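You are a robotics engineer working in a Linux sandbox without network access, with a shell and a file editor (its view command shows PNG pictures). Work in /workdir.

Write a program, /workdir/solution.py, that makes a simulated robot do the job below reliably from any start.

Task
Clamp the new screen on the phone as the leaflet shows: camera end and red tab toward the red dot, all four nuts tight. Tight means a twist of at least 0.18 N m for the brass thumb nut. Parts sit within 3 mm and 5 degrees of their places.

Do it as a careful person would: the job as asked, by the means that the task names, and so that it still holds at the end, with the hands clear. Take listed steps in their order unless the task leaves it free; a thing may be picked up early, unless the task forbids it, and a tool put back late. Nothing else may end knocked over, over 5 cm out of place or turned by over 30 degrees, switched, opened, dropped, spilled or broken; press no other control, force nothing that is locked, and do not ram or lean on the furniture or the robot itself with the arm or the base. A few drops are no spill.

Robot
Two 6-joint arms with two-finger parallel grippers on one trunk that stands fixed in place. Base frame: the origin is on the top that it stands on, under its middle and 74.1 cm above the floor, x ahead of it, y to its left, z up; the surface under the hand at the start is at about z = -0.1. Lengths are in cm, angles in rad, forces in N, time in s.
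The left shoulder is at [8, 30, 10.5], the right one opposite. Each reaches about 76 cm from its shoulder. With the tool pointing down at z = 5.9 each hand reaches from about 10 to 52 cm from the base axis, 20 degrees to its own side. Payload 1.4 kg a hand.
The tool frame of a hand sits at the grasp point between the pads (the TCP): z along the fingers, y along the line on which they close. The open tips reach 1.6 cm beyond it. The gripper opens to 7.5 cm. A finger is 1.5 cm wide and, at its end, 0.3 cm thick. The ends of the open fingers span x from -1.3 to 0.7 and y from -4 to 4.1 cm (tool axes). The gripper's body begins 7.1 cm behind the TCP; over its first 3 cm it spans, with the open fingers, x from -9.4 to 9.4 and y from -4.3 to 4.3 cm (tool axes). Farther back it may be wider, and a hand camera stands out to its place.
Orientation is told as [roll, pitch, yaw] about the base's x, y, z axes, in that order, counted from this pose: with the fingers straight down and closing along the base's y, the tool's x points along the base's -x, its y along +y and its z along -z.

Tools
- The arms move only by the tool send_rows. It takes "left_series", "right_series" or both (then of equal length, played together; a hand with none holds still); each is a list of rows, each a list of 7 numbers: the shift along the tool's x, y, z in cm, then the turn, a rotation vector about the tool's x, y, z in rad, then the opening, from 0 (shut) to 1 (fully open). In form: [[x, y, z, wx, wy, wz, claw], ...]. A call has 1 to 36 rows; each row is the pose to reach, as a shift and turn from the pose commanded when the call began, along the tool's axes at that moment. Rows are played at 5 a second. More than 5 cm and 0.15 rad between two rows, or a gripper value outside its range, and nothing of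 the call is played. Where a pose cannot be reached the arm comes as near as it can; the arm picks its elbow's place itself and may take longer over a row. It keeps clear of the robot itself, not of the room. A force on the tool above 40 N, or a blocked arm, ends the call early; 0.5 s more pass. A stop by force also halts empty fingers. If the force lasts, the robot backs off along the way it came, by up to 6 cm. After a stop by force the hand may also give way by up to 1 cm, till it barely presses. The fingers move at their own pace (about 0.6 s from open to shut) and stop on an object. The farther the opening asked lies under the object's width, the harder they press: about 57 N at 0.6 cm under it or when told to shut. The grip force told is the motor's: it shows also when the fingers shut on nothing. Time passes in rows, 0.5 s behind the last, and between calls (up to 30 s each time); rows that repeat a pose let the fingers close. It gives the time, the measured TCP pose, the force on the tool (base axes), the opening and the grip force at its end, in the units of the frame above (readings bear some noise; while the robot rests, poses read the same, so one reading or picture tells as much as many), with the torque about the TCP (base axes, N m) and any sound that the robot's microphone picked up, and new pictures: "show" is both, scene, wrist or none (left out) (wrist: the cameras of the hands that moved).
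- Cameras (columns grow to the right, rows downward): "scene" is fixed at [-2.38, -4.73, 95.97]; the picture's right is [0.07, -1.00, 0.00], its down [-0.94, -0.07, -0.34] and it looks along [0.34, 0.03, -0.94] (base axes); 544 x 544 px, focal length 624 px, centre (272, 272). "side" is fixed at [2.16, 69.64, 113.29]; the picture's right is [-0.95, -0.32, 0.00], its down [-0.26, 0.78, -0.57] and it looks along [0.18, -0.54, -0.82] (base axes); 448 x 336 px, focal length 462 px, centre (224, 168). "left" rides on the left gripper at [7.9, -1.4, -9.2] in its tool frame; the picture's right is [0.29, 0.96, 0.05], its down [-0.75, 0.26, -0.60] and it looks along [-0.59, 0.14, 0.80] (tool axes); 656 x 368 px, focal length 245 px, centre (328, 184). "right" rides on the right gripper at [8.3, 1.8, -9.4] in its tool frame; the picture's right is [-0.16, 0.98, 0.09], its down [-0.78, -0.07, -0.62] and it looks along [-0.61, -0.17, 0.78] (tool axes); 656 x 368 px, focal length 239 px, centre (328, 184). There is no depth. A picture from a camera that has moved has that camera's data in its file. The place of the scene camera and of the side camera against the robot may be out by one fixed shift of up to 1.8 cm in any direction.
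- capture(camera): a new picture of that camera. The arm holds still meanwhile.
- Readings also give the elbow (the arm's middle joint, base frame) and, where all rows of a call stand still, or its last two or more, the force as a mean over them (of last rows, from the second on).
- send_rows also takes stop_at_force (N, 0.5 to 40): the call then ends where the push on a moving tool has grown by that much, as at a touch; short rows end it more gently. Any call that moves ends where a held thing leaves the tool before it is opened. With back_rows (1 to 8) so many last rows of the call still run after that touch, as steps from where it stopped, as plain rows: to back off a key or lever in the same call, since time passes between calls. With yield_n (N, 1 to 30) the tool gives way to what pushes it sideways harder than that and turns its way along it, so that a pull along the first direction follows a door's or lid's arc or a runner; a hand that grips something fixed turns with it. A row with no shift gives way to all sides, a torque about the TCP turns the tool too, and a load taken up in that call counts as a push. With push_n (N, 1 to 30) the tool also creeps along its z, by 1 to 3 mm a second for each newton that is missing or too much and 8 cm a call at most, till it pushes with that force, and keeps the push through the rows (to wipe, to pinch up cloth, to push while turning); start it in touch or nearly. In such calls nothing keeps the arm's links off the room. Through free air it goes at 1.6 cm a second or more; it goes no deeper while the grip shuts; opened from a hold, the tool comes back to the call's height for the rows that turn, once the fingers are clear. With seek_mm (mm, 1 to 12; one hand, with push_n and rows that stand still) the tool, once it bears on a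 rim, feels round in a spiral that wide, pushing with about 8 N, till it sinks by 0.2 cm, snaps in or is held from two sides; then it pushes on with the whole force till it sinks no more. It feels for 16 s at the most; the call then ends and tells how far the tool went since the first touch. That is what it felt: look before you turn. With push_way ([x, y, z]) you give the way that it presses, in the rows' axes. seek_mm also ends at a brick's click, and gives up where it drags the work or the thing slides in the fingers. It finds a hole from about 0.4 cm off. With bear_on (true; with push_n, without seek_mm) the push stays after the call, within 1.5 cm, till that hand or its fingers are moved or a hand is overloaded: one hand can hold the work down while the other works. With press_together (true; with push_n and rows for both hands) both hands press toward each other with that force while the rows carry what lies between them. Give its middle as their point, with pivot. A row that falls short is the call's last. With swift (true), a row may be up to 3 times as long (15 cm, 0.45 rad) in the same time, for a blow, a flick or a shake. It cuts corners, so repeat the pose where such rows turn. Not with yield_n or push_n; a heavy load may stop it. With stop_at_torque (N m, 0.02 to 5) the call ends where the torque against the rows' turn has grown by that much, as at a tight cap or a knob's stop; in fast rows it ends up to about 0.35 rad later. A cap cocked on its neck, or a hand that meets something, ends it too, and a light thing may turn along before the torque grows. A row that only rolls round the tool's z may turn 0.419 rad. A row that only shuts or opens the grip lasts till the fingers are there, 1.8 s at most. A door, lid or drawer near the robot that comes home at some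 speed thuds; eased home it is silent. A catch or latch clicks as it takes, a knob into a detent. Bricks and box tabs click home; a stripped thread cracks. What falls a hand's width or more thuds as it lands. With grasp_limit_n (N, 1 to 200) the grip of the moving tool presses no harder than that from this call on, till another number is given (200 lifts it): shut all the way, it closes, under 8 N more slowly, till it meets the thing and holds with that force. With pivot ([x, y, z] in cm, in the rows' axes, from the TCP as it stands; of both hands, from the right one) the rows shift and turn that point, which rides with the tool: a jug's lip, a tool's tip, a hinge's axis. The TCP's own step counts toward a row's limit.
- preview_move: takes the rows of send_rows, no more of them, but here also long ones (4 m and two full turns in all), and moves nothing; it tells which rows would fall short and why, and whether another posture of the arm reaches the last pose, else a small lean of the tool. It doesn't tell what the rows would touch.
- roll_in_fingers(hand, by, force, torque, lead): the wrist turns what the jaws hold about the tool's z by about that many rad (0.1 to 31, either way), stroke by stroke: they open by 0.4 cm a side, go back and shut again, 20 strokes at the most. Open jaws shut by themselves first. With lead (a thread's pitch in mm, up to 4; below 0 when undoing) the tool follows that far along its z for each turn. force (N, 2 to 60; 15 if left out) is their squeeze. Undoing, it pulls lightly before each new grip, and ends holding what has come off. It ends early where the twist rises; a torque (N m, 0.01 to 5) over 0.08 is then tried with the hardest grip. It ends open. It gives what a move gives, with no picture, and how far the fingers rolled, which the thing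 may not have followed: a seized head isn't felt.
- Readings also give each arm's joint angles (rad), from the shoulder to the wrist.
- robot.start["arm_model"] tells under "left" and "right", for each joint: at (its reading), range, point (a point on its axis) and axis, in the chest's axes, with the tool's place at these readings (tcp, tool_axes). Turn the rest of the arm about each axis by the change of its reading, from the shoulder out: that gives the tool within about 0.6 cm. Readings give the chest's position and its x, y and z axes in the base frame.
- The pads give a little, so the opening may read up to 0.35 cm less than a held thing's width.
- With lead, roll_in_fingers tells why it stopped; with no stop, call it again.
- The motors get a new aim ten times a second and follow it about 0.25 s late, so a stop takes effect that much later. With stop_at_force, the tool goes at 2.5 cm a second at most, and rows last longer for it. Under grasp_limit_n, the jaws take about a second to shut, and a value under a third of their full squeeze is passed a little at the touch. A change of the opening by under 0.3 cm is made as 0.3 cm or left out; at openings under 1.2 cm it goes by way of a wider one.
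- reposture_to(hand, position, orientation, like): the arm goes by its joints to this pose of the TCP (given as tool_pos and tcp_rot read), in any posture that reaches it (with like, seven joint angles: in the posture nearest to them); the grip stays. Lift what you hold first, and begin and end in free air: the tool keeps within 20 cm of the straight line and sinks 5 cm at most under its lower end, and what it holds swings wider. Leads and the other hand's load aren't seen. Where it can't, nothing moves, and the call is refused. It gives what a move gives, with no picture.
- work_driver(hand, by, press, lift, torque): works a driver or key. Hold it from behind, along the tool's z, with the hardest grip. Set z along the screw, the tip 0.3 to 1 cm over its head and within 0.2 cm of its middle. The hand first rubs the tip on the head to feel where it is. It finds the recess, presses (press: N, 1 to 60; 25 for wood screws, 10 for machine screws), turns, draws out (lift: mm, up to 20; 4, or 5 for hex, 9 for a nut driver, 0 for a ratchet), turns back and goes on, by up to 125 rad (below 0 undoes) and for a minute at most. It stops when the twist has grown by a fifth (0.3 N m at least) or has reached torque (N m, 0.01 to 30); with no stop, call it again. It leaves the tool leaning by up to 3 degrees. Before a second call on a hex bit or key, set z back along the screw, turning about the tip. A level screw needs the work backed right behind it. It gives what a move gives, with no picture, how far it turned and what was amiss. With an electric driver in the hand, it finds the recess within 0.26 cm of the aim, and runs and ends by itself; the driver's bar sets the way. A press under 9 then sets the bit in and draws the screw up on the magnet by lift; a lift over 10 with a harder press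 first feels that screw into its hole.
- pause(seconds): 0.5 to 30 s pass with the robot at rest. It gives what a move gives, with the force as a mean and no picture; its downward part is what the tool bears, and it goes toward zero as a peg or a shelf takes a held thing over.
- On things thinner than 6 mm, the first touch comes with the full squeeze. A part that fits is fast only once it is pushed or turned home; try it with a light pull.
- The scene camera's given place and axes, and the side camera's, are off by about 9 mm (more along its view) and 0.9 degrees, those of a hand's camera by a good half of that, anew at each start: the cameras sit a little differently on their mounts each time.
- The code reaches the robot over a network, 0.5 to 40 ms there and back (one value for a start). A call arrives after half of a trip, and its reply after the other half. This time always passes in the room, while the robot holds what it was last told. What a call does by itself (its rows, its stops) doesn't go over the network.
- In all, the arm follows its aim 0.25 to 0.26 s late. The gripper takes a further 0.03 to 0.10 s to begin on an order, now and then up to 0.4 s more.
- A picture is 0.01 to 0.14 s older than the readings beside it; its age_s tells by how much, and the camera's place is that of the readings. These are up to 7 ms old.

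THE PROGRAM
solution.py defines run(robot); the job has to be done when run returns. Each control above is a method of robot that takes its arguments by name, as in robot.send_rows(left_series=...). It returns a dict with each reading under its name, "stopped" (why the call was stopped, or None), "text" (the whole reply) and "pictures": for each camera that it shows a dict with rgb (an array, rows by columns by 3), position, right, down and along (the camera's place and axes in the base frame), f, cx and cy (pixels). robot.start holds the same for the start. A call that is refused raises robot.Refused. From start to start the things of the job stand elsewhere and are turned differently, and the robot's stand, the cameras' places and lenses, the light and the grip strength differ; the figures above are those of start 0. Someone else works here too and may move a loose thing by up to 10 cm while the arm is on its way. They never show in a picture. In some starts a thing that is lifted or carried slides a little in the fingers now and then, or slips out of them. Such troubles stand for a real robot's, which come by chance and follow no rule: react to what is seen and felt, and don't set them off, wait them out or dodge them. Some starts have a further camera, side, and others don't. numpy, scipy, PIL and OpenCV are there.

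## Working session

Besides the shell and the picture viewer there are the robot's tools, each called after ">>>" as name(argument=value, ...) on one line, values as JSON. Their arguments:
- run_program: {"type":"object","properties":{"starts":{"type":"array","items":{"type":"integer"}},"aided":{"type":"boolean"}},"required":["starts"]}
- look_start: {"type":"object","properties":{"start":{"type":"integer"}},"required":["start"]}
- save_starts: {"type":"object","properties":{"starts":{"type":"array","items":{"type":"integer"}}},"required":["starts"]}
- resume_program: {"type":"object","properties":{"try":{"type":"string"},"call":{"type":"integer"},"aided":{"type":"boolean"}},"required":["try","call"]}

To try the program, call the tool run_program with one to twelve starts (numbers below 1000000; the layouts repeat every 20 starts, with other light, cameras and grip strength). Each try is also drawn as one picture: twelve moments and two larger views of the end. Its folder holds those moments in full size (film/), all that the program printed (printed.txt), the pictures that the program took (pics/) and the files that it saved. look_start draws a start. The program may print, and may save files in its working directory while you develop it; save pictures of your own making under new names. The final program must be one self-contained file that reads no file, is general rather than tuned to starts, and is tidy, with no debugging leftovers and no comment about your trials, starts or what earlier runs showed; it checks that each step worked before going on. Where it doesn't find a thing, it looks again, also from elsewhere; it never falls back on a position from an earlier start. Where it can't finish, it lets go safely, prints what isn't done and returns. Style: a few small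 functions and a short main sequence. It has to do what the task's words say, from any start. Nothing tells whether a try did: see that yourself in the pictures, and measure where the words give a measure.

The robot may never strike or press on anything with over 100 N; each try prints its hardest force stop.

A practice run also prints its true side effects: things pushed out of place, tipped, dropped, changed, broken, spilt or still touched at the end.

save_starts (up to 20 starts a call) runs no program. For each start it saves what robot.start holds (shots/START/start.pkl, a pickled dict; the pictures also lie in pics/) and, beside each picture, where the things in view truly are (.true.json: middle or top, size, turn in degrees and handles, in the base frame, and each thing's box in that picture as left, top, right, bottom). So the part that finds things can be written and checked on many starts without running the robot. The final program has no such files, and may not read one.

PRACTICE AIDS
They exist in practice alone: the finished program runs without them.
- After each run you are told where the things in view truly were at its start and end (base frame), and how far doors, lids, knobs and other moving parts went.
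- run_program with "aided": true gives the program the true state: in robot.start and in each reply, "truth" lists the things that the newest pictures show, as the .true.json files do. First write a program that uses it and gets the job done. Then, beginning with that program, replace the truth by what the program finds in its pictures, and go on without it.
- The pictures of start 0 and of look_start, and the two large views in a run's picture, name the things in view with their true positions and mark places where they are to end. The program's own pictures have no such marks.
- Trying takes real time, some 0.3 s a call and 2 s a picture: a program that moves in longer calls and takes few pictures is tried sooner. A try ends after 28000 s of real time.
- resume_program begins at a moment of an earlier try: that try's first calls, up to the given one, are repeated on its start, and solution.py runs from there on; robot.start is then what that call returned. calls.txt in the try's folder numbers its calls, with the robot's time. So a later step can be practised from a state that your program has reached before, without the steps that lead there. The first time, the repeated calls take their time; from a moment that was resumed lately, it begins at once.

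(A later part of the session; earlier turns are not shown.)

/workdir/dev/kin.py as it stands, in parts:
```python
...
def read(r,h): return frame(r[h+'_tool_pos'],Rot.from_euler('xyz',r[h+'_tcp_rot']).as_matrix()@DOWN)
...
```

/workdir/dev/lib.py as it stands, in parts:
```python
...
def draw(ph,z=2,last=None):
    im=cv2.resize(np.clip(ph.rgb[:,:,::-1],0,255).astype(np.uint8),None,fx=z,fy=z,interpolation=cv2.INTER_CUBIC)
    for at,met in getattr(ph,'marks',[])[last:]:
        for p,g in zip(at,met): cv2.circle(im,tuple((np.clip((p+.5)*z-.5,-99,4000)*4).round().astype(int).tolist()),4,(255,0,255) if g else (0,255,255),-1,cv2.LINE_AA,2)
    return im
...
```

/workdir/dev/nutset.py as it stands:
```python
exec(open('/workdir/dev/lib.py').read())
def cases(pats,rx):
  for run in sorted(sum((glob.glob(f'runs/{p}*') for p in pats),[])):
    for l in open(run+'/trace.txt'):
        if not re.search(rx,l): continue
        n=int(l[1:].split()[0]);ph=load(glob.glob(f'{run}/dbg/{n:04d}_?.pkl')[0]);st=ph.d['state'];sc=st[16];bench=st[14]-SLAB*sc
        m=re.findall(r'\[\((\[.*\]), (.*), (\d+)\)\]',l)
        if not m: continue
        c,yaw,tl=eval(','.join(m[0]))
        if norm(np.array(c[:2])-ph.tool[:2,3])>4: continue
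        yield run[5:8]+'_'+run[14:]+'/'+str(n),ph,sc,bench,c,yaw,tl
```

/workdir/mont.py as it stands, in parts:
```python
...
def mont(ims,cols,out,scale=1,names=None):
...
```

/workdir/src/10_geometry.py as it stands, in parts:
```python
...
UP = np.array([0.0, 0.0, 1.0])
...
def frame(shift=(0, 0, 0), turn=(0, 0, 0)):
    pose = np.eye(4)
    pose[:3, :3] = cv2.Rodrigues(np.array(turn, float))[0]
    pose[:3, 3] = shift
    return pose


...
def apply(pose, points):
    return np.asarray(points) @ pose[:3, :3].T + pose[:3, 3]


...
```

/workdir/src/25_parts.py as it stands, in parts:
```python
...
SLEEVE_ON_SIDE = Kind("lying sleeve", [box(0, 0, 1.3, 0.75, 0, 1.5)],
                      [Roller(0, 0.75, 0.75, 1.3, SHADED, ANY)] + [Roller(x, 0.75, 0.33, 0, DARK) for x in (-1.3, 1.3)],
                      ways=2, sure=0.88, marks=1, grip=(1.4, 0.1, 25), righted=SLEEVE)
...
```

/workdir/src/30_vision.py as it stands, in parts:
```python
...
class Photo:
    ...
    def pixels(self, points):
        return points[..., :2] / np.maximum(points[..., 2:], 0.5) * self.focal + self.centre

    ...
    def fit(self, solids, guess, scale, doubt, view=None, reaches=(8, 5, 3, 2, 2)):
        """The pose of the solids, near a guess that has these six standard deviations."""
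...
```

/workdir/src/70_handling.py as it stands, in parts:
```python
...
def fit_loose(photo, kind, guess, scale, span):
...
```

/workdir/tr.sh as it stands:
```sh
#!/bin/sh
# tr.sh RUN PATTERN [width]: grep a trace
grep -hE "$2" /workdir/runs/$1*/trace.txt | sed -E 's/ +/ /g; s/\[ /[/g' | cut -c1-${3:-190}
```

```bash
cd /workdir && sed -i 's/Roller(x, 0.75, 0.33, 0, DARK) for x in (-1.3, 1.3)/Roller(x, 0.75, 0.33, 0.001, DARK) for x in (-1.3, 1.3)/' src/25_parts.py && cat > /tmp/a.py <<'E'
exec(open('/workdir/dev/nutset.py').read())
ims=[];N=[]
for name,ph,sc,bench,c,yaw,tl in cases(['028'],r'see lying sleeve \d'):
    if name[4:] not in '62/276 62/348 63/356 67/326 68/326 71/232 71/244 71/258'.split(): continue
    g=frame([c[0]+.5,c[1]-.5,c[2]-.75*sc],(np.radians(yaw)+.2)*UP)
    f=fit_loose(ph,SLEEVE_ON_SIDE,g,sc,2.5);ph.marks=[];ph.fit(SLEEVE_ON_SIDE.solids,f.pose,sc,[.001]*6,reaches=(2,))
    x,y=np.maximum(ph.pixels(apply(inv(ph.pose),[c]))[0].astype(int),60);ims.append(draw(ph,3)[3*y-180:3*y+180,3*x-180:3*x+180]);N.append(name+f' {yaw}')
mont(ims,4,'v/a.png',names=N)
E
time python3 /tmp/a.py;  ./tr.sh 028_start62 'lying|laid' 190 | head -12
```

```text
[273 362s] sweep lying sleeve [(1.0, [41.5, -19.1]), (1.0, [22.1, -10.0]), (0.92, [43.9, 6.7]), (0.93, [44.2, 9.7]), (0.91, [-0.3, -4.6]), (0.92, [16.2, -20.7]), (0.89, [52.2, -14.3]), (0.92
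[274 362s] PLAN lying sleeve 11.135 right 0.68 ([41.5, -19.1], 37, -0.2) ([40.5, -29.4], 35, -2.3) None
[276 366s] see lying sleeve 0.424 49 [0.14, 0.42] [13.03 13.87 -2.17 0.22 -4.68 131.73] [([41.1, -19.6, -0.1], 104.0, 90)]
[278 369s] see lying sleeve 0.753 62 [0.12, 0.75] [-1.02 1.58 -1.74 0.72 -26.24 -8.93] [([41.1, -19.6, -0.1], 104.0, 90)]
[297 393s] laid -1.068
[343 450s] sweep lying sleeve [(1.0, [22.1, -10.0]), (0.92, [43.9, 6.7]), (0.92, [44.2, 9.7]), (0.9, [-0.0, -4.6]), (0.93, [16.1, -20.7]), (0.9, [52.2, -14.3]), (0.93, [46.0, -8.1]), (0.92, 
[344 450s] PLAN lying sleeve 8.961 right 0.68 ([22.1, -10.0], 26, -0.6) ([27.3, -20.6], 23, -0.9) None
[346 454s] see lying sleeve 0.656 59 [0.21, 0.66] [8.38 1.5 0.5 2.51 -19.5 170.89] [([21.8, -10.0, -0.1], -64.0, 90)]
[348 456s] see lying sleeve 0.737 63 [0.16, 0.74] [-0.13 0.78 0.26 -1.67 -18.83 1.46] [([21.8, -10.0, -0.1], -64.0, 90)]
[370 483s] laid -0.42
[617 851s] laid -0.099
real	0m1.617s
user	0m1.707s
sys	0m0.115s
```

View /workdir/v/a.png

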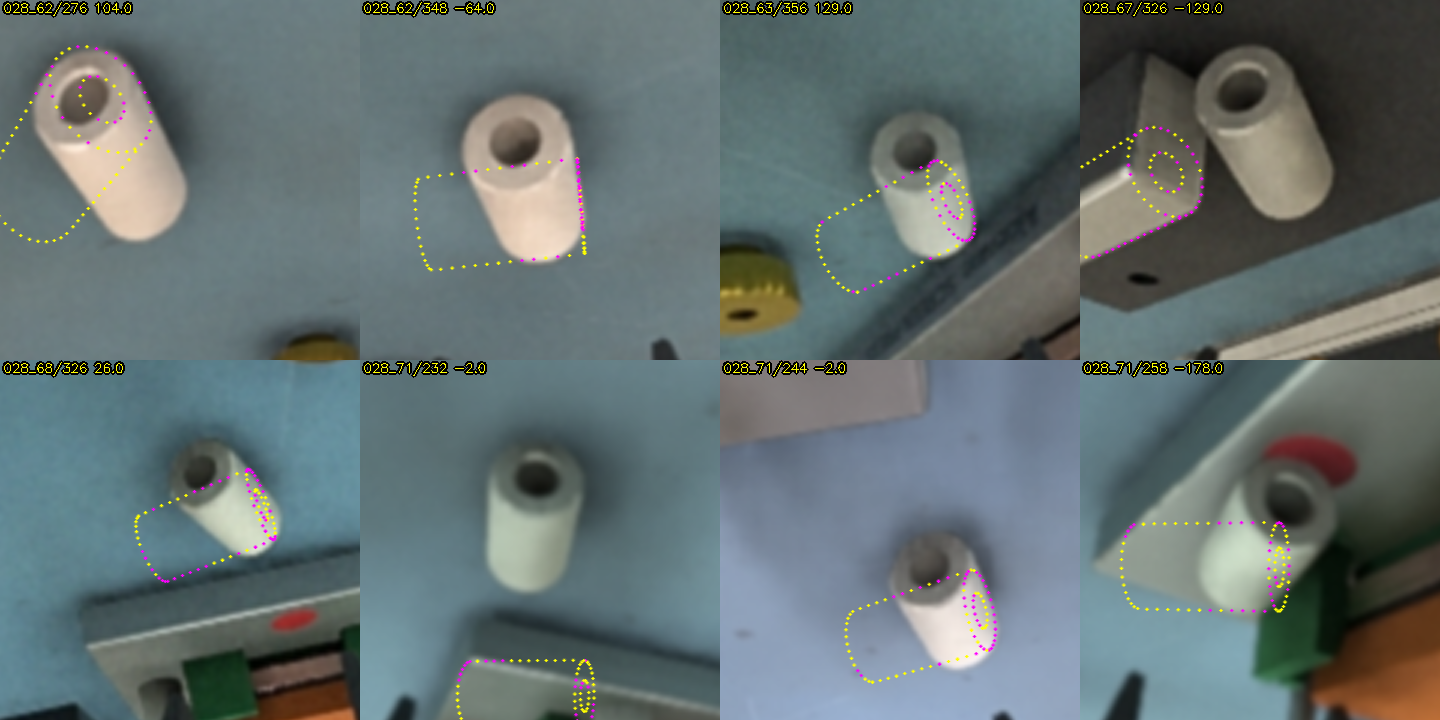

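```bash
cd /workdir && wc -l src/* && cat src/10_geometry* src/20_shapes* src/25_parts*
```

```text
   91 src/10_geometry.py
  137 src/20_shapes.py
   79 src/25_parts.py
  118 src/30_vision.py
   31 src/35_finder.py
  226 src/40_arm.py
   43 src/45_survey.py
  103 src/50_room.py
  103 src/55_travel.py
  113 src/60_plan.py
  182 src/70_handling.py
   64 src/80_nuts.py
   49 src/90_run.py
 1339 total
"""Clamp the new screen on the phone: phone, screen, pad, sleeves, plate, nuts.

Lengths are in cm and angles in rad; a pose is a 4 x 4 matrix.
"""
from collections import defaultdict, namedtuple
from contextlib import suppress
from functools import cache
from itertools import groupby, product

import cv2
import numpy as np
from numpy.linalg import inv, norm
from scipy.spatial.distance import cdist
from scipy.spatial.transform import Rotation

UP = np.array([0.0, 0.0, 1.0])
FINGERS_DOWN = np.diag([-1.0, 1.0, -1.0, 1.0])
CORNERS = ((1, 1), (-1, 1), (-1, -1), (1, -1))


class Trouble(Exception):
    """A step did not work."""


# ---------------------------------------------------------------- poses

def frame(shift=(0, 0, 0), turn=(0, 0, 0)):
    pose = np.eye(4)
    pose[:3, :3] = cv2.Rodrigues(np.array(turn, float))[0]
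    pose[:3, 3] = shift
    return pose


def difference(a, b):
    """Shift and turn that lead from pose a to pose b, in the axes of a."""
    step = inv(a) @ b
    return np.r_[step[:3, 3], Rotation.from_matrix(step[:3, :3]).as_rotvec()]


def apply(pose, points):
    return np.asarray(points) @ pose[:3, :3].T + pose[:3, 3]


def raised(pose, height):
    return frame(height * UP) @ pose


def scaled(pose, factor):
    return frame(pose[:3, 3] * (factor - 1)) @ pose


def heading(pose):
    return np.arctan2(pose[1, 0], pose[0, 0])


def wrapped(angle):
    return (angle + np.pi) % (2 * np.pi) - np.pi


def levelled(pose):
    return frame(pose[:3, 3], heading(pose) * UP)


def tilt(pose):
    return np.arccos(np.clip(abs(pose[2, 2]), 0, 1))


def apart(a, b):
    """Level distance between two poses."""
    return norm(a[:2, 3] - b[:2, 3])


def tool_at(point, yaw=0.0, lean=0.0):
    """Fingers down at a point; a lean tips them away from the hand's camera."""
    return frame(point, yaw * UP) @ frame(turn=(0, -lean, 0)) @ FINGERS_DOWN


def turns(pose, count):
    return [pose @ frame(turn=2 * np.pi * k / count * UP) for k in range(count)]


def cheapest(offers, enough=-np.inf):
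    """Of tuples that begin with a cost: the first that is cheap enough, or else the cheapest."""
    best = (np.inf, None)
    for offer in offers:
        best = offer if offer[0] < best[0] else best
        if best[0] <= enough:
            break
    return best


# ---------------------------------------------------------------- shapes

GREEN, RED, WARM, PALE, SHADED, DARK, GLOSSY, ANY = range(8)    # how a face differs from its surroundings
LENIENCE = np.array([0, 0, 0, 0, 0.7, 0.7, 0.7, 1])             # what an edge counts for without that difference
GLARE = np.array([0, 0, 0, 0, 0.6, 0, 0.6, 1])                  # and with the opposite one


class Solid:
    """An upright convex prism. Its outline shows as `tone`, the rim of its top as `rim`."""

    def __init__(self, ring, low, high, tone=None, rim=None):
        self.ring, self.low, self.high, self.tone, self.rim = np.array(ring, float), low, high, tone, rim
        sides = np.roll(self.ring, -1, 0) - self.ring
        lengths = norm(sides, axis=1)
        self.along = np.c_[sides / lengths[:, None], 0 * lengths]
        self.out = np.cross(self.along, UP)
        self.planes = np.vstack([self.out, UP, -UP])
        self.offsets = np.r_[(self.out[:, :2] * self.ring).sum(1), high, -low]
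        counts = (lengths / 0.3).astype(int) + 1
        self.side = np.repeat(np.arange(len(counts)), counts)
        share = np.concatenate([(np.arange(n) + 0.5) / n for n in counts])
        self.marks = np.c_[self.ring[self.side] + share[:, None] * sides[self.side], 0 * share]

    def shifted(self, by):
        return Solid(self.ring + by[:2], self.low + by[2], self.high + by[2], self.tone, self.rim)

    def vertices(self):
        return np.array([[x, y, z] for x, y in self.ring for z in (self.low, self.high)])

    def edges(self, eye):
        """Rows of point, direction, inward direction and tone for the edges that face the eye."""
        if self.tone is None:
            return np.zeros((0, 10))
        facing = (((eye[:2] - self.ring) * self.out[:, :2]).sum(1) > 0) & (self.high > self.low)
        near, along, out = facing[self.side], self.along[self.side], self.out[self.side]
        one = np.ones(len(near))
        rows = [np.c_[self.marks + self.high * UP, along, -out, self.tone * one][~near],
                np.c_[self.marks + self.low * UP, along, np.outer(one, UP), self.tone * one][near]]
        if self.rim is not None:
            rows.append(np.c_[self.marks + self.high * UP, along, -out, self.rim * one][near])
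        for corner in self.ring[facing != np.roll(facing, 1)]:
            rows += [[[*corner, z, *UP, *(self.ring.mean(0) - corner), 0, self.tone]]
                     for z in np.arange(self.low + 0.15, self.high - 0.1, 0.2)]
        return np.vstack(rows)

    def probes(self):
        """Rows of point, outward step and tone round the top."""
        girth = np.ptp(self.ring, axis=0).min()
        some = np.linspace(0, len(self.marks), 4 + int(min(20, 6 * girth)), endpoint=False).astype(int)
        return np.c_[self.marks[some] + self.high * UP, self.out[self.side[some]] * (0.18 + 0.04 * girth), 0 * some + self.tone]

    def distance(self, points):
        return (points @ self.planes.T - self.offsets)[:, :-1].max(1)

    def hides(self, eye, points):
        gap = self.offsets + np.r_[[0.12] * len(self.out), -0.02, 0] - points @ self.planes.T
        rate = (eye - points) @ self.planes.T + 1e-9
        return np.where(rate < 0, gap / rate, 0).max(1) < np.where(rate > 0, gap / rate, 1).min(1)


def box(x, y, half_x, half_y, *rest, radius=0.0):
    arc = np.linspace(0, np.pi / 2, 5 if radius else 1)
    return Solid([[x + a * (half_x - radius) + radius * np.cos(t + k * np.pi / 2),
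                   y + b * (half_y - radius) + radius * np.sin(t + k * np.pi / 2)]
                  for k, (a, b) in enumerate(CORNERS) for t in arc], *rest)


def disc(x, y, radius, *rest):
    count = 16 if radius < 0.5 else 32
    arc = np.arange(count) * 2 * np.pi / count
    return Solid(np.c_[np.cos(arc), np.sin(arc)] * radius / np.cos(np.pi / count) + [x, y], *rest)


class Roller:
    """A disc that lies on its side, with its axis along x."""

    def __init__(self, x, height, radius, half, *tones):
        self.disc, self.low, self.high = disc(0, 0, radius, -half, half, *tones), height - radius, height + radius
        self.poses = [frame([x, 0, height], [0, way * np.pi / 2, 0]) for way in (1, -1)]
        self.tone, self.probes = tones[0], box(x, 0, half, radius, 0, height, *tones).probes

    def facing(self, eye):
        return max(self.poses, key=lambda pose: apply(inv(pose), eye)[2])

    def edges(self, eye):
        pose = self.facing(eye)
        point, along, inward, tone = np.split(self.disc.edges(apply(inv(pose), eye)), [3, 6, 9], axis=1)
        return np.c_[apply(pose, point), along @ pose[:3, :3].T, inward @ pose[:3, :3].T, tone]

    def hides(self, eye, points):
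        back = inv(self.facing(eye))
        return self.disc.hides(apply(back, eye), apply(back, points))


def visible_edges(solids, eye):
    rows = [solid.edges(eye) for solid in solids]
    owner = np.repeat(np.arange(len(rows)), [len(r) for r in rows])
    rows = np.vstack(rows)
    seen = np.ones(len(rows), bool)
    for k, solid in enumerate(solids):
        if solid.high > solid.low:
            seen &= (owner == k) | ~solid.hides(eye, rows[:, :3])
    return rows[seen]


class Fingers:
    """The outline of the open fingers as the hand's camera sees it, in the tool's frame."""
    low = high = 0
    LINE = np.array([[-5.439, 0.219, -3.903], [-0.657, -0.032, 1.401], [0.673, 0.04, 1.61],
                     [0.548, 0.326, 1.262], [0.561, 0.76, -1.21], [0.557, 2.476, -5.317]])
    STRETCHES = ((0.35, 0.93, 12, (0, 1, 0)), (0.25, 0.75, 4, (0, 1, 0)), (0.45, 0.55, 3, (0, 0, -1)),
                 (0.1, 0.85, 10, (0, -1, 0)), (0.08, 0.85, 14, (0, -1, 0)))

    def __init__(self, width):
        self.half = np.array([0, width / 2, 0])

    def edges(self, eye):
        rows = np.array([[*(a + t * (b - a) + self.half), *(b - a), *inward, DARK]
                         for a, b, (*span, inward) in zip(self.LINE, self.LINE[1:], self.STRETCHES)
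                         for t in np.linspace(*span)])
        return np.vstack([rows, rows * ([1, -1, 1] * 3 + [1])])

    def hulls(self):
        knee = [[-2.9, 0.1, -1.3], [0.7, 0.1, -1.3]]
        root = [[0.7, 0.3, -7], [0.7, 2.9, -6], [-7, 0.3, -7]]
        pieces = np.vstack([self.LINE[1:5], knee]), np.vstack([self.LINE[[0, 4, 5]], knee, root])
        body = np.array([[x, y, z] for x, z in ((1.2, -6.4), (-9, -6.4), (1.2, -10)) for y in (-6.5, 6.5)])
        return [(piece + self.half) * [1, side, 1] for piece in pieces for side in (-1, 1)] + [body]

    def balls(self):
        """Rows of centre and radius for balls that fill the fingers and the gripper's body."""
        knots = [[-0.7, 1.5, -8, 1.4], [0.2, 0.4, -1.2, 0.4], [0.5, 0.15, 1.45, 0.15], [-0.5, 0.15, 1.3, 0.15], [-8, 1.5, -8, 1.4]]
        finger = np.vstack(np.linspace(knots[:-1], knots[1:], 7)) + [*self.half, 0]
        body = [[x, y, -8.5, 1.4] for x in (-8, -4.4, -0.7) for y in (-2.9, 0, 2.9)]
        return np.vstack([finger, finger * [1, -1, 1, 1], body])


# ---------------------------------------------------------------- the things, at scale 1
# A thing's origin is the middle of its underside; that of the base lies on top of its slab.
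# The red dot, the phone's camera and the red tab all lie toward -x.

class Kind:
    """What a thing looks like and how it is handled.

    bulk, solids: the room that it takes, and the shapes whose edges show.
    ways: in how many turns it fits its seat, or 0 if it is round.
    marks, sure, level: how many solids a sighting goes by, the score that it needs, and its height above the bench.
    grip: the width that the fingers close on, the height of their tips, and their force.
    entry, release: how high above its seat it meets the guides or studs, and where it is let go.
    righted: for a part that has fallen over, what it becomes when it is tipped toward its -x.
    """

    def __init__(self, name, bulk, solids, ways, sure, level=0, seats=((0, 0, 0),), grip=(0, 0, 0),
                 entry=0, release=0, righted=None, marks=3):
        self.name, self.bulk, self.solids, self.ways, self.sure, self.level = name, bulk, solids, ways, sure, level
        self.seats, (self.width, self.tips, self.force), self.entry, self.release = seats, grip, entry, release
        self.height, self.small = max(solid.high for solid in bulk), bulk[0].ring.max() < 2
        self.righted = righted
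        self.signs = [solid.probes() for solid in solids[:marks] if solid.tone is not None]
        self.yaws = np.arange(0, 2 * np.pi / ways, np.pi / 36) if ways else [0]


SLAB = 1.45
STUDS = [(a * 5.029, b * 4.623) for a, b in ((1, 1), (-1, -1), (-1, 1), (1, -1))]

BASE = Kind("base", [box(0, 0, 9.5, 6, -SLAB, 0), box(0, 0, 6.9, 5, 0, 4.3)],
            [box(0, 0, 9.5, 5.983, 0, 0, PALE), box(0, 0, 5.822, 2.2, 0, 0.6, GREEN), disc(-8.345, 0, 0.678, 0.04, 0.04, RED)]
            + [box(a * 6.591, b * 2.616, 0.293, 0.994, 0, 2.116, GREEN) for a, b in CORNERS]
            + [box(a * 6.146, b * 3.317, 0.152, 0.293, 0, 2.116, GREEN) for a, b in CORNERS]
            + [disc(x, y, 0.288, 0, 4.29, ANY) for x, y in STUDS],
            ways=1, sure=0.6, level=SLAB)
PHONE = Kind("phone", [box(0, 0, 6.2, 2.95, 0, 0.7, radius=0.8)],
             [box(0.803, 0.824, 3.645, 1.525, 0.7, 0.7, DARK), box(-4.442, 1.232, 1, 1, 0.7, 0.7, DARK, radius=0.3),
              box(-4.442, -1.236, 1, 1, 0.7, 0.7, WARM), box(0, 0, 6.03, 2.786, 0.7, 0.7, DARK, radius=0.58),
              box(0, 0, 5.745, 2.54, 0.7, 0.7, PALE, radius=0.41)],
             ways=1, sure=0.66, level=0.75, seats=[(0, 0, 0.6)], grip=(5.9, 0.1, 20), entry=1.52, release=-0.1)
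SCREEN = Kind("screen", [box(0, 0, 6.2, 2.94, 0, 0.25, radius=0.76)],
              [box(0, 0, 6.2, 2.94, 0, 0.25, GLOSSY, radius=0.76),
               Solid([[-5.987, -2.751], [-4.165, -2.751], [-5.987, -1.285]], 0.25, 0.25, RED)],
              ways=1, sure=0.66, level=0.75, seats=[(0, 0, 1.3)], grip=(5.9, -0.15, 10), entry=0.82, release=-0.1)
PAD = Kind("pad", [box(0, 0, 6.15, 2.89, 0, 1.1, radius=0.6)], [box(0, 0, 6.15, 2.89, 0.12, 0.98, WARM, PALE, radius=0.6)],
           ways=2, sure=0.72, level=0.5, seats=[(0, 0, 1.55)], grip=(5.7, 0.25, 5), entry=0.57, release=0.25)
SLEEVE = Kind("sleeve", [disc(0, 0, 0.75, 0, 2.6)], [disc(0, 0, 0.75, 0.14, 2.6, PALE, PALE), disc(0, 0, 0.33, 2.6, 2.6, DARK)],
              ways=0, sure=0.82, seats=[(x, y, 0) for x, y in STUDS], grip=(1.4, 1.2, 25), entry=4.29, release=1.7)
PLATE = Kind("plate", [box(0, 0, 7.5, 5.8, 0, 0.96), box(0, 0, 2.58, 0.69, 0.96, 3.1)],
             [box(0, 0, 7.5, 5.8, 0, 0.96, ANY, ANY), box(0, 0, 2.58, 0.69, 0.96, 3.1), box(0, 0, 2.58, 0.69, 3.1, 3.1, PALE)]
             + [disc(x, y, 0.38, 0.96, 0.96, ANY) for x, y in STUDS],
             ways=2, sure=0.8, seats=[(0, 0, 2.6)], grip=(1.4, 1.3, 50), entry=1.69)
NUT = Kind("nut", [disc(0, 0, 1.2, 0, 1.3)], [disc(0, 0, 1.18, 0.53, 1.3, WARM, ANY), disc(0, 0, 0.295, 1.3, 1.3, DARK)],
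           ways=0, sure=0.78, seats=[(x, y, 3.56) for x, y in STUDS], grip=(2.35, 0.1, 25), entry=0.73, release=0.5)
PARTS = (PHONE, SCREEN, PAD, SLEEVE, PLATE, NUT)

SLEEVE_ON_SIDE = Kind("lying sleeve", [box(0, 0, 1.3, 0.75, 0, 1.5)],
                      [Roller(0, 0.75, 0.75, 1.3, SHADED, ANY)] + [Roller(x, 0.75, 0.33, 0.001, DARK) for x in (-1.3, 1.3)],
                      ways=2, sure=0.88, marks=1, grip=(1.4, 0.1, 25), righted=SLEEVE)
NUT_ON_RIM = Kind("nut on its rim", [box(0, 0, 0.65, 1.2, 0, 2.36)],
                  [Roller(0.265, 1.18, 1.18, 0.385, WARM, ANY), Roller(-0.385, 1.18, 0.62, 0.265, WARM)],
                  ways=1, sure=0.7, grip=(2.35, 0.4, 25), righted=NUT)
NUT_ON_HEAD = Kind("upturned nut", NUT.bulk, [disc(0, 0, 1.18, 0, 0.77, WARM, ANY), disc(0, 0, 0.295, 1.3, 1.3, DARK),
                                              disc(0, 0, 0.62, 0.77, 1.3, ANY)],
                   ways=0, sure=0.78, marks=2, grip=(2.35, 0.05, 25), righted=NUT_ON_RIM)
FALLEN = {SLEEVE: [SLEEVE_ON_SIDE], NUT: [NUT_ON_RIM, NUT_ON_HEAD]}


def states(kind):
    """All the ways in which such a part may lie, the upright one first."""
    return states(kind.righted) if kind.righted else [kind, *FALLEN.get(kind, [])]


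# The leaflet is a card that leans back, away from the robot; it shows by its foot and its sides.
LEAFLET = Kind("leaflet", [box(0, 7.5 * t, 22, 9.7 - 7.5 * t, 26 * t, 26 * t + 5.2) for t in np.arange(0, 1, 0.2)], [], ways=1, sure=0.6)
LEAFLET.signs = [np.array([[x, -9.3, 0, 0, -0.5, 0, PALE] for x in range(-18, 19, 2)]
                          + [[a * 20.2, 15 * t - 9.3, 26 * t, a * 1.2, 0, 0, PALE] for a in (-1, 1) for t in np.arange(0.05, 0.5, 0.08)])]
LEAFLET.yaws = np.arange(-2.6, -0.5, 0.03)
```

```bash
cd /workdir && cat src/30_vision* src/35_finder* src/40_arm*
```

```text
# ---------------------------------------------------------------- fitting shapes to pictures

Fit = namedtuple("Fit", "pose share count")     # edge points that were met: their share in the worst direction, their count


def tones(colour):
    red, green, blue = np.moveaxis(np.maximum(colour, 0), -1, 0)
    total = red + green + blue + 30
    return np.stack([(green - np.maximum(red, blue)) / total / 0.06, (red - np.maximum(green, blue)) / total / 0.1,
                     (red - blue) / total / 0.15] + 2 * [np.log(red + 20) / 0.15] + 3 * [-np.log(total) / 0.25])


class Photo:
    """A picture, the pose of its camera, and a mask of what is covered by the hand."""

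    def __init__(self, picture):
        self.rgb = cv2.GaussianBlur(np.asarray(picture["rgb"], np.float32), (0, 0), 0.7)
        self.focal, self.centre = picture["f"], np.array([picture["cx"], picture["cy"]]) - 0.5
        axes = np.transpose([picture["right"], picture["down"], picture["along"]])
        self.pose = frame(picture["position"], Rotation.from_matrix(axes).as_rotvec())
        self.covered = np.ones(self.rgb.shape[:2], np.uint8)
        self.covered[4:-4, 4:-4] = 0
        self.tones = tones(self.rgb)

    def pixels(self, points):
        return points[..., :2] / np.maximum(points[..., 2:], 0.5) * self.focal + self.centre

    def index(self, pixels):
        height, width = self.covered.shape
        return (np.clip(pixels[..., 1] + 0.5, 0, height - 1).astype(int),
                np.clip(pixels[..., 0] + 0.5, 0, width - 1).astype(int))

    def cover(self, pose, hulls):
        for points in hulls:
            hull = cv2.convexHull(self.pixels(apply(inv(self.pose) @ pose, points)).round().astype(np.int32))
            cv2.fillConvexPoly(self.covered, hull, 1)
            cv2.polylines(self.covered, [hull], True, 1, 6)

    def cover_balls(self, balls):
        centres = apply(inv(self.pose), balls[:, :3])
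        for (x, y), radius in zip(self.pixels(centres), balls[:, 3] * self.focal / centres[:, 2]):
            cv2.circle(self.covered, (int(x), int(y)), int(abs(radius)), 1, -1)

    def outline(self, solids, view):
        """Points, pixels, outward normals and tones of the solids' edges; view is their pose in the camera."""
        rows = visible_edges(solids, inv(view)[:3, 3])
        at, ahead, inside = (self.pixels(apply(view, rows[:, :3] + 0.01 * step))
                             for step in (0, rows[:, 3:6], rows[:, 6:9]))
        normal = (ahead - at)[:, ::-1] * [1, -1]
        normal *= (-np.sign(((inside - at) * normal).sum(1)) / (norm(normal, axis=1) + 1e-12))[:, None]
        return rows[:, :3], at, normal, rows[:, 9].astype(int)

    def nearest_edges(self, at, normal, tone, reach):
        """How far along each normal the picture has an edge of the right tone, and how clear it is."""
        steps = np.arange(-reach - 2.5, reach + 2.6, 0.5)
        lines, aside = at[:, None] + steps[:, None] * normal[:, None], (normal[:, ::-1] * [0.7, -0.7])[:, None]
        colour = sum(cv2.remap(self.rgb, (lines + k * aside).astype(np.float32), None, cv2.INTER_CUBIC,
                               borderMode=cv2.BORDER_REPLICATE) for k in (-1, 1)) / 2
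        each = np.arange(len(at))
        level = tones(colour)[tone, each]
        right_way = np.clip(level[:, 2:-8] - level[:, 8:-2] + LENIENCE[tone, None], GLARE[tone, None], 1)
        slope, steps = norm(colour[:, 6:-4] - colour[:, 4:-6], axis=2), steps[6:-6]
        before, here, after = slope[:, :-2], slope[:, 1:-1], slope[:, 2:]
        clear = (here >= before) * (here > after) * (here > 4) * right_way[:, 1:-1] * here / (here + 15)
        best = each, (clear * np.exp(-0.8 * (steps / reach) ** 2)).argmax(1)
        between = np.clip((after - before) / np.maximum(2 * here - before - after, 1e-3), -1, 1) / 4
        return (steps + between)[best], clear[best] * (clear[best] > 0.15)

    def slide(self, solids, view, span):
        """The view, shifted by up to span to where the tones suit the outline best."""
        points, _, normal, tone = self.outline(solids, view)
        some = np.flatnonzero(tone != ANY)
        some = some[::len(some) // 150 + 1]
        points, normal, tone = apply(view, points[some]), normal[some], tone[some]
        across = np.linspace(-span, span, 21)
        ray = points.mean(0) / norm(points.mean(0))
        shifts = np.array([[x, y, 0] + d * ray for x, y, d in product(across, across, (-1, -0.5, 0, 0.5, 1))])
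        at = self.pixels(points + shifts[:, None])
        gap = 1.5 + 0.05 * span * self.focal / points[:, 2].mean()
        inner, outer = (self.tones[(tone, *self.index(at + way * gap * normal))] for way in (-1, 1))
        score = (np.clip(inner - outer, -1, 1) * (self.covered[self.index(at)] == 0)).mean(1)
        return frame(shifts[np.argmax(score - 0.03 * norm(shifts, axis=1) / span)]) @ view

    def search(self, solids, guess, scale, doubt, span):
        """The best of several fits that begin up to span from the guess."""
        best, view = Fit(guess, 0.0, 0), scaled(inv(self.pose) @ guess, 1 / scale)
        for turn in (0, 1, -1):
            start = self.slide(solids, self.slide(solids, view @ frame(turn=turn * doubt[5] * UP), span), 0.6)
            best = max(best, self.fit(solids, guess, scale, doubt, start), key=lambda fit: fit.share)
            if best.share > 0.8:
                break
        return best

    def fit(self, solids, guess, scale, doubt, view=None, reaches=(8, 5, 3, 2, 2)):
        """The pose of the solids, near a guess that has these six standard deviations."""
        start = scaled(inv(self.pose) @ guess, 1 / scale)
        view = start if view is None else view
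        firmness = 1 / np.square(doubt)
        for reach in reaches:
            outline = self.outline(solids, view)
            seen = (self.covered[self.index(outline[1])] == 0) & (apply(view, outline[0])[:, 2] > 2)
            if seen.sum() < 10:
                return Fit(guess, 0.0, 0)
            points, at, normal, tone = (values[seen] for values in outline)
            off, clear = self.nearest_edges(at, normal, tone, reach)
            rays = apply(view, points)
            pull = (np.c_[normal, -(normal * rays[:, :2]).sum(1) / rays[:, 2]] * self.focal / rays[:, 2:]) @ view[:3, :3]
            rates, step, moved = np.c_[pull, np.cross(points, pull)], np.zeros(6), difference(start, view)
            for width in (1, 0.6, 0.35, 0.25, 0.25):
                weighted = rates.T * clear / (1 + ((off - rates @ step) / (width * reach)) ** 2) ** 2 / (0.4 * reach) ** 2
                step = np.linalg.solve(weighted @ rates + np.diag(firmness), weighted @ off - firmness * moved)
            view = view @ frame(step[:3], step[3:])
        met = (clear > 0) & (abs(off - rates @ step) < 1)
        trace_fit(self, at + (rates @ step)[:, None] * normal, met)  #DEV
        shares = np.linalg.eigvals(np.linalg.solve(normal.T @ normal + np.eye(2), normal[met].T @ normal[met]))
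        return Fit(self.pose @ scaled(view, scale), shares.real.min(), met.sum())


# ---------------------------------------------------------------- looking for things

def sweep(photo, signs, yaws, middle, span, scale):
    """Level poses round a middle where the picture shows every group of probes, with their scores, the best first."""
    step = 0.25 if len(yaws) > 1 else 0.12
    size, rim = int(2 * span / step / scale), int((norm(np.vstack(signs)[:, :2], axis=1).max() + 2) / step)
    grid = np.dstack([*np.mgrid[-rim:size + rim, -rim:size + rim] - size / 2, np.zeros((size + 2 * rim,) * 2)]) * step

    @cache
    def layer(height, tone):
        at = photo.pixels(apply(inv(photo.pose), middle + (grid + height * UP) * scale)).astype(np.float32)
        shown = np.where(photo.covered, np.nan, photo.tones[int(tone)])
        return cv2.remap(shown, at, None, cv2.INTER_LINEAR, borderValue=np.nan)

    def contrast(row, turn):
        ends = (apply(turn, [row[:3] - row[3:6], row[:3] + row[3:6]]) / step + rim + 0.5).astype(int)
        inner, outer = (layer(row[2], row[6])[i:i + size, j:j + size] for i, j, _ in ends)
        return cv2.patchNaNs(np.clip(abs(inner - outer) if row[6] == ANY else inner - outer, -1, 1), 0.1)

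    scores = np.ones((len(yaws), size, size), np.float32)
    for (score, yaw), rows in product(zip(scores, yaws), signs):
        score *= np.maximum(sum(contrast(row, frame(turn=yaw * UP)) for row in rows) / len(rows), 0)
    best, found = scores.max(0) ** (1 / len(signs)), []
    for _ in range(8):
        i, j = np.unravel_index(cv2.blur(best, (3, 3)).argmax(), best.shape)
        yaw = yaws[sum(np.roll(scores[:, i, j], k) / (1 + 3 * abs(k)) for k in range(-5, 6)).argmax()]
        found.append((best[i, j], frame(middle + grid[i + rim, j + rim] * scale, yaw * UP)))
        cv2.circle(best, (int(j), int(i)), int(2 / step), 0, -1)
    return found


# ---------------------------------------------------------------- one arm

class Arm:
    """An arm that is steered by its joints, so that their friction, play and zero errors can be made up for."""
    JOINTS = [0, 1, 3, 4, 5, 6]
    SLACK = np.array([0.009, 0.021, 0.013, 0.014, 0.014, 0.012])    # how far friction keeps a joint from its aim
    FLEX = np.array([0, 0.075, 0.05, 0.17, 0.15, 0.12])             # share of that gap by which the reading runs ahead
    PLAY = np.array([0.0023, 0, 0, 0, 0, 0])                        # gear play that gravity does not take up

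    def __init__(self, robot, side):
        self.robot, self.side = robot, side
        model, chest = robot.start["arm_model"][side], np.round(robot.start["chest position"], 1)
        self.zero, self.points, self.axes, limits = (np.array(model[key])[self.JOINTS]
                                                     for key in ("at", "point", "axis", "range"))
        self.points += chest
        self.lowest, self.highest = limits[:, 0] + 0.025, limits[:, 1] - 0.025
        self.tool = frame(model["tcp"] + chest, Rotation.from_matrix(np.transpose(model["tool_axes"])).as_rotvec())
        self.offset = np.zeros(6)                       # true minus read joint angles
        self.claw, self.load, self.parked, self.adrift = 1.0, None, False, False
        self.note(robot.start, self.zero)
        self.mount = inv(self.pose()) @ Photo(robot.start["pictures"][side]).pose

    def note(self, reply, aim):
        """Take in the readings; without an aim, the arm is holding still where it was stopped."""
        self.reply, self.width = reply, reply[self.side + "_gripper_width"]
        turn = Rotation.from_euler("xyz", reply[self.side + "_tcp_rot"]).as_rotvec()
        joints = np.array(reply[self.side + "_joint angles"])[self.JOINTS]
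        pose, rates = self.chain(joints)
        miss = difference(pose, frame(reply[self.side + "_tool_pos"], turn) @ FINGERS_DOWN)
        weighted = rates.T * np.square([0.055] * 3 + [1] * 3)       # blend the two noisy readings
        joints += np.linalg.solve(weighted @ rates + np.eye(6), weighted @ miss)
        self.aim = joints if aim is None else aim
        self.joints = joints - self.FLEX * (self.aim - joints) - self.PLAY * np.tanh((self.aim - joints) / 0.002)

    def links(self, joints):
        """The tool's pose, and an axis and a point for each joint."""
        pose, lines = np.eye(4), []
        for axis, point, angle in zip(self.axes, self.points, joints - self.zero):
            lines.append((pose[:3, :3] @ axis, apply(pose, point)))
            step = frame(turn=axis * angle)
            step[:3, 3] = point - step[:3, :3] @ point
            pose = pose @ step
        return pose @ self.tool, *np.swapaxes(lines, 0, 1)

    def chain(self, joints):
        """The tool's pose and its Jacobian, in the tool's axes."""
        pose, axes, points = self.links(joints)
        return pose, np.hstack([np.cross(axes, pose[:3, 3] - points) @ pose[:3, :3], axes @ pose[:3, :3]]).T

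    def pose(self, joints=None):
        """Where the tool truly is at these readings, by default the latest."""
        return self.links((self.joints if joints is None else joints) + self.offset)[0]

    def tip_height(self):
        return apply(self.pose(), Fingers.LINE)[:, 2].min()

    def balls(self, joints, width):
        """Rows of centre and radius for balls that fill the arm; the first five are its upper arm."""
        pose, _, points = self.links(joints + self.offset)
        knots = np.c_[points[1:], [4.5, 4, 4, 5, 3.5]]
        hand = np.vstack([Fingers(width).balls(), np.linspace([-1, 0, -13, 1], [*self.mount[:3, 3], 1.6], 5)])
        return np.vstack([*np.linspace(knots[:-1], knots[1:], 6, axis=1), np.c_[apply(pose, hand[:, :3]), hand[:, 3]]])

    def bearing(self, pose):
        return np.arctan2(*(pose[:2, 3] - self.points[0, :2])[::-1])

    def reach(self, pose):
        return norm(pose[:2, 3] - self.points[0, :2])

    def twist(self, tool):
        return wrapped(heading(tool @ FINGERS_DOWN) - self.bearing(tool))

    def swung(self, bearing, reach, height, twist=0.0):
        """A pose with the fingers down, told from the arm's own axis."""
        x, y, _ = self.points[0]
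        return tool_at([x + reach * np.cos(bearing), y + reach * np.sin(bearing), height], bearing + twist)

    def solve(self, target, margin=0.015, joints=None):
        """Readings that bring the tool to the target, and by how much its joints' ends make it miss."""
        if joints is None:
            joints = np.r_[self.bearing(target) * self.axes[0, 2], self.zero[1:5], self.twist(target) * self.axes[5, 2]]
        low = self.lowest + margin - np.minimum(self.offset, 0)
        high = self.highest - margin - np.maximum(self.offset, 0)
        weight = np.array([1, 1, 1, 5, 5, 5])
        for _ in range(25):
            joints = np.clip(joints, low, high)
            pose, rates = self.chain(joints + self.offset)
            miss, rates = difference(pose, target) * weight, rates * weight[:, None]
            step = np.linalg.lstsq(rates, miss, rcond=None)[0]
            free = ~((joints <= low) & (step < 0) | (joints >= high) & (step > 0))
            step = np.linalg.lstsq(rates * free, miss, rcond=None)[0]
            if abs(step).max() < 1e-4:
                break
            joints = joints + step * min(1, 0.5 / abs(step).max())
        return np.clip(joints, low, high), norm(miss)

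    def spaced(self, aims):
        """The aims, with more put in where they lie further apart than a row may go."""
        rows = [self.aim]
        for aim in np.clip(aims, self.lowest, self.highest):
            step = difference(self.links(rows[-1])[0], self.links(aim)[0])
            rows += list(np.linspace(rows[-1], aim, int(max(norm(step[:3]) / 4.5, norm(step[3:]) / 0.14)) + 2)[1:])
        return rows[1:]

    def send(self, aims, **options):
        """Play a list of joint aims."""
        aims = self.spaced(aims)
        for first in range(0, len(aims), 36):
            batch, origin = aims[first:first + 36], self.links(self.aim)[0]
            rows = [[*difference(origin, self.links(aim)[0]).tolist(), float(self.claw)] for aim in batch]
            reply = self.robot.send_rows(**{self.side + "_series": rows}, **options)
            stopped = reply["stopped"] or "out of reach" in reply["text"] and "out of reach"
            self.note(reply, None if stopped else batch[-1])
            trace_move(self)  #DEV
            if stopped:
                self.load = None if "left the tool" in stopped else self.load
                self.adrift = True
                raise Trouble(f"the {self.side} arm was stopped ({stopped})")

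    def rest(self):
        """Command the pose that the arm stands in: after any stop, rows count from a known pose only then."""
        self.note(self.robot.pause(seconds=1), None)
        position, orientation, like = (self.reply[self.side + key] for key in ("_tool_pos", "_tcp_rot", "_joint angles"))
        with suppress(self.robot.Refused):
            self.note(self.robot.reposture_to(hand=self.side, position=position, orientation=orientation, like=like), self.aim)
        self.adrift = False

    def line(self, start, target, pace):
        """Joint angles along a straight line from the joints `start` to a pose, `pace` cm to a row."""
        goal = self.solve(target)[0]
        a, b = self.pose(start), self.pose(goal)
        count = int(max(norm((b - a)[:3, 3]) / pace, norm(difference(a, b)[3:]) / 0.135, abs(goal - start).max() / 0.18)) + 1
        path = []
        for share in np.arange(1, count) / count:
            between = start + share * (goal - start)
            pose = self.pose(between)
            pose[:3, 3] = a[:3, 3] + share * (b - a)[:3, 3]
            path.append(self.solve(pose, joints=between)[0])
        return path + [goal]

    def path(self, targets, pace, start):
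        path = [start]
        for target in targets:
            path += self.line(path[-1], target, pace)
        return path

    def move(self, *targets, pace=3.0):
        path, self.parked = self.path(targets, pace, self.joints), False
        aims = list(path[1:] + np.clip(np.diff(path, axis=0) / 0.003, -0.75, 0.75) * self.SLACK)
        self.send(aims + aims[-1:])

    def nudge(self, step, rows=1):
        """A short step of the joints, each aim running ahead by what the friction takes."""
        way, lag = np.sign(step) * (abs(step) > 0.0012), self.aim - self.joints
        lead = np.where(way, way * np.clip(way * lag, 0.7 * self.SLACK, 1.7 * self.SLACK), lag)
        self.send([self.joints + lead + way * abs(step) * min(1, k / rows) for k in range(1, rows + 2)])

    def creep(self, target):
        miss = difference(self.pose(), target)
        step = self.solve(target, joints=self.joints)[0] - self.joints
        self.nudge(step, 1 + int(norm(miss[:3]) / 0.5 + norm(miss[3:]) / 0.08))

    def settle(self, target):
        for _ in range(3):
            self.creep(target)
            if norm((self.pose() - target)[:3, 3]) < 0.18:
                break

    def correction(self, target, point, round_part):
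        """Steps of shoulder and wrist that bring a point of the tool to where the target has it.

        A round part may turn, so that the wrist's roll, with its short lever, can do the fine work.
        """
        pose, rates = self.chain(self.joints + self.offset)
        miss = difference(pose @ frame(point), target @ frame(point))
        rates[:3] += np.cross(rates[3:].T, point).T
        rows, ease = ([0, 1, 2], [0, 1, 0, 0.06, 0.3, 1]) if round_part else ([0, 1, 2, 5], [0, 1, 0, 1, 1, 1])
        return np.linalg.lstsq(rates[rows] * ease, miss[rows], rcond=None)[0] * ease

    def poise(self, target, height):
        """Hover so that the shoulder alone, which swings true whatever its friction, can lower the tool to the target."""
        goal = self.solve(target, joints=self.joints)[0]
        goal[1] -= height / self.chain(goal)[1][2, 1]
        self.creep(self.pose(goal))

    def trim(self, target, point, round_part):
        """While hovering, correct with the wrist until the point would come down on its place."""
        for _ in range(8):
            step = self.correction(target, point, round_part)
            trace("    trim", step * 1e3)  #DEV
            step *= abs(step) > [1, 1, 1, 0.003, 0.0025, 0.005]
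            if not step.any():
                break
            self.nudge(0.85 * step)

    def dip(self, depth):
        step = depth / -(self.pose()[2, :3] @ self.chain(self.joints + self.offset)[1][:3, 1])
        self.nudge(np.array([0, step, 0, 0, 0, 0]), 1 + int(abs(depth) / 0.25))

    def lower(self, target):
        """Go down to the target in short steps, and tell how far above it the tool was held up."""
        gaps = [np.inf, np.inf, (self.pose() - target)[2, 3]]
        while gaps[-1] > 0.1 and gaps[-3] - gaps[-1] > 0.12:
            self.creep(raised(target, max(gaps[-1] - 0.4, -0.1)))
            gaps.append((self.pose() - target)[2, 3])
        return gaps[-1]

    def grip(self, width, force=None, rows=2):
        self.claw = min(1.0, width / 7.5)
        rest = self.joints + np.clip(self.aim - self.joints, -0.7 * self.SLACK, 0.7 * self.SLACK)
        self.send([rest] * rows, **({"grasp_limit_n": force} if force else {}))

    def look(self):
        photo = Photo(self.robot.capture(camera=self.side)["pictures"][self.side])
        photo.pose = self.pose() @ self.mount
        photo.cover(self.pose(), Fingers(self.width).hulls())
        trace_photo(self, photo)  #DEV
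        return photo

    def calibrate(self):
        """Find how the camera sits on the hand from the outline of the fingers."""
        photo = Photo(self.robot.capture(camera=self.side)["pictures"][self.side])
        fit = photo.search([Fingers(self.width)], photo.pose @ inv(self.mount), 1, [0.5] * 3 + [0.007] * 3, 1.2)
        self.mount = inv(fit.pose) @ photo.pose
```

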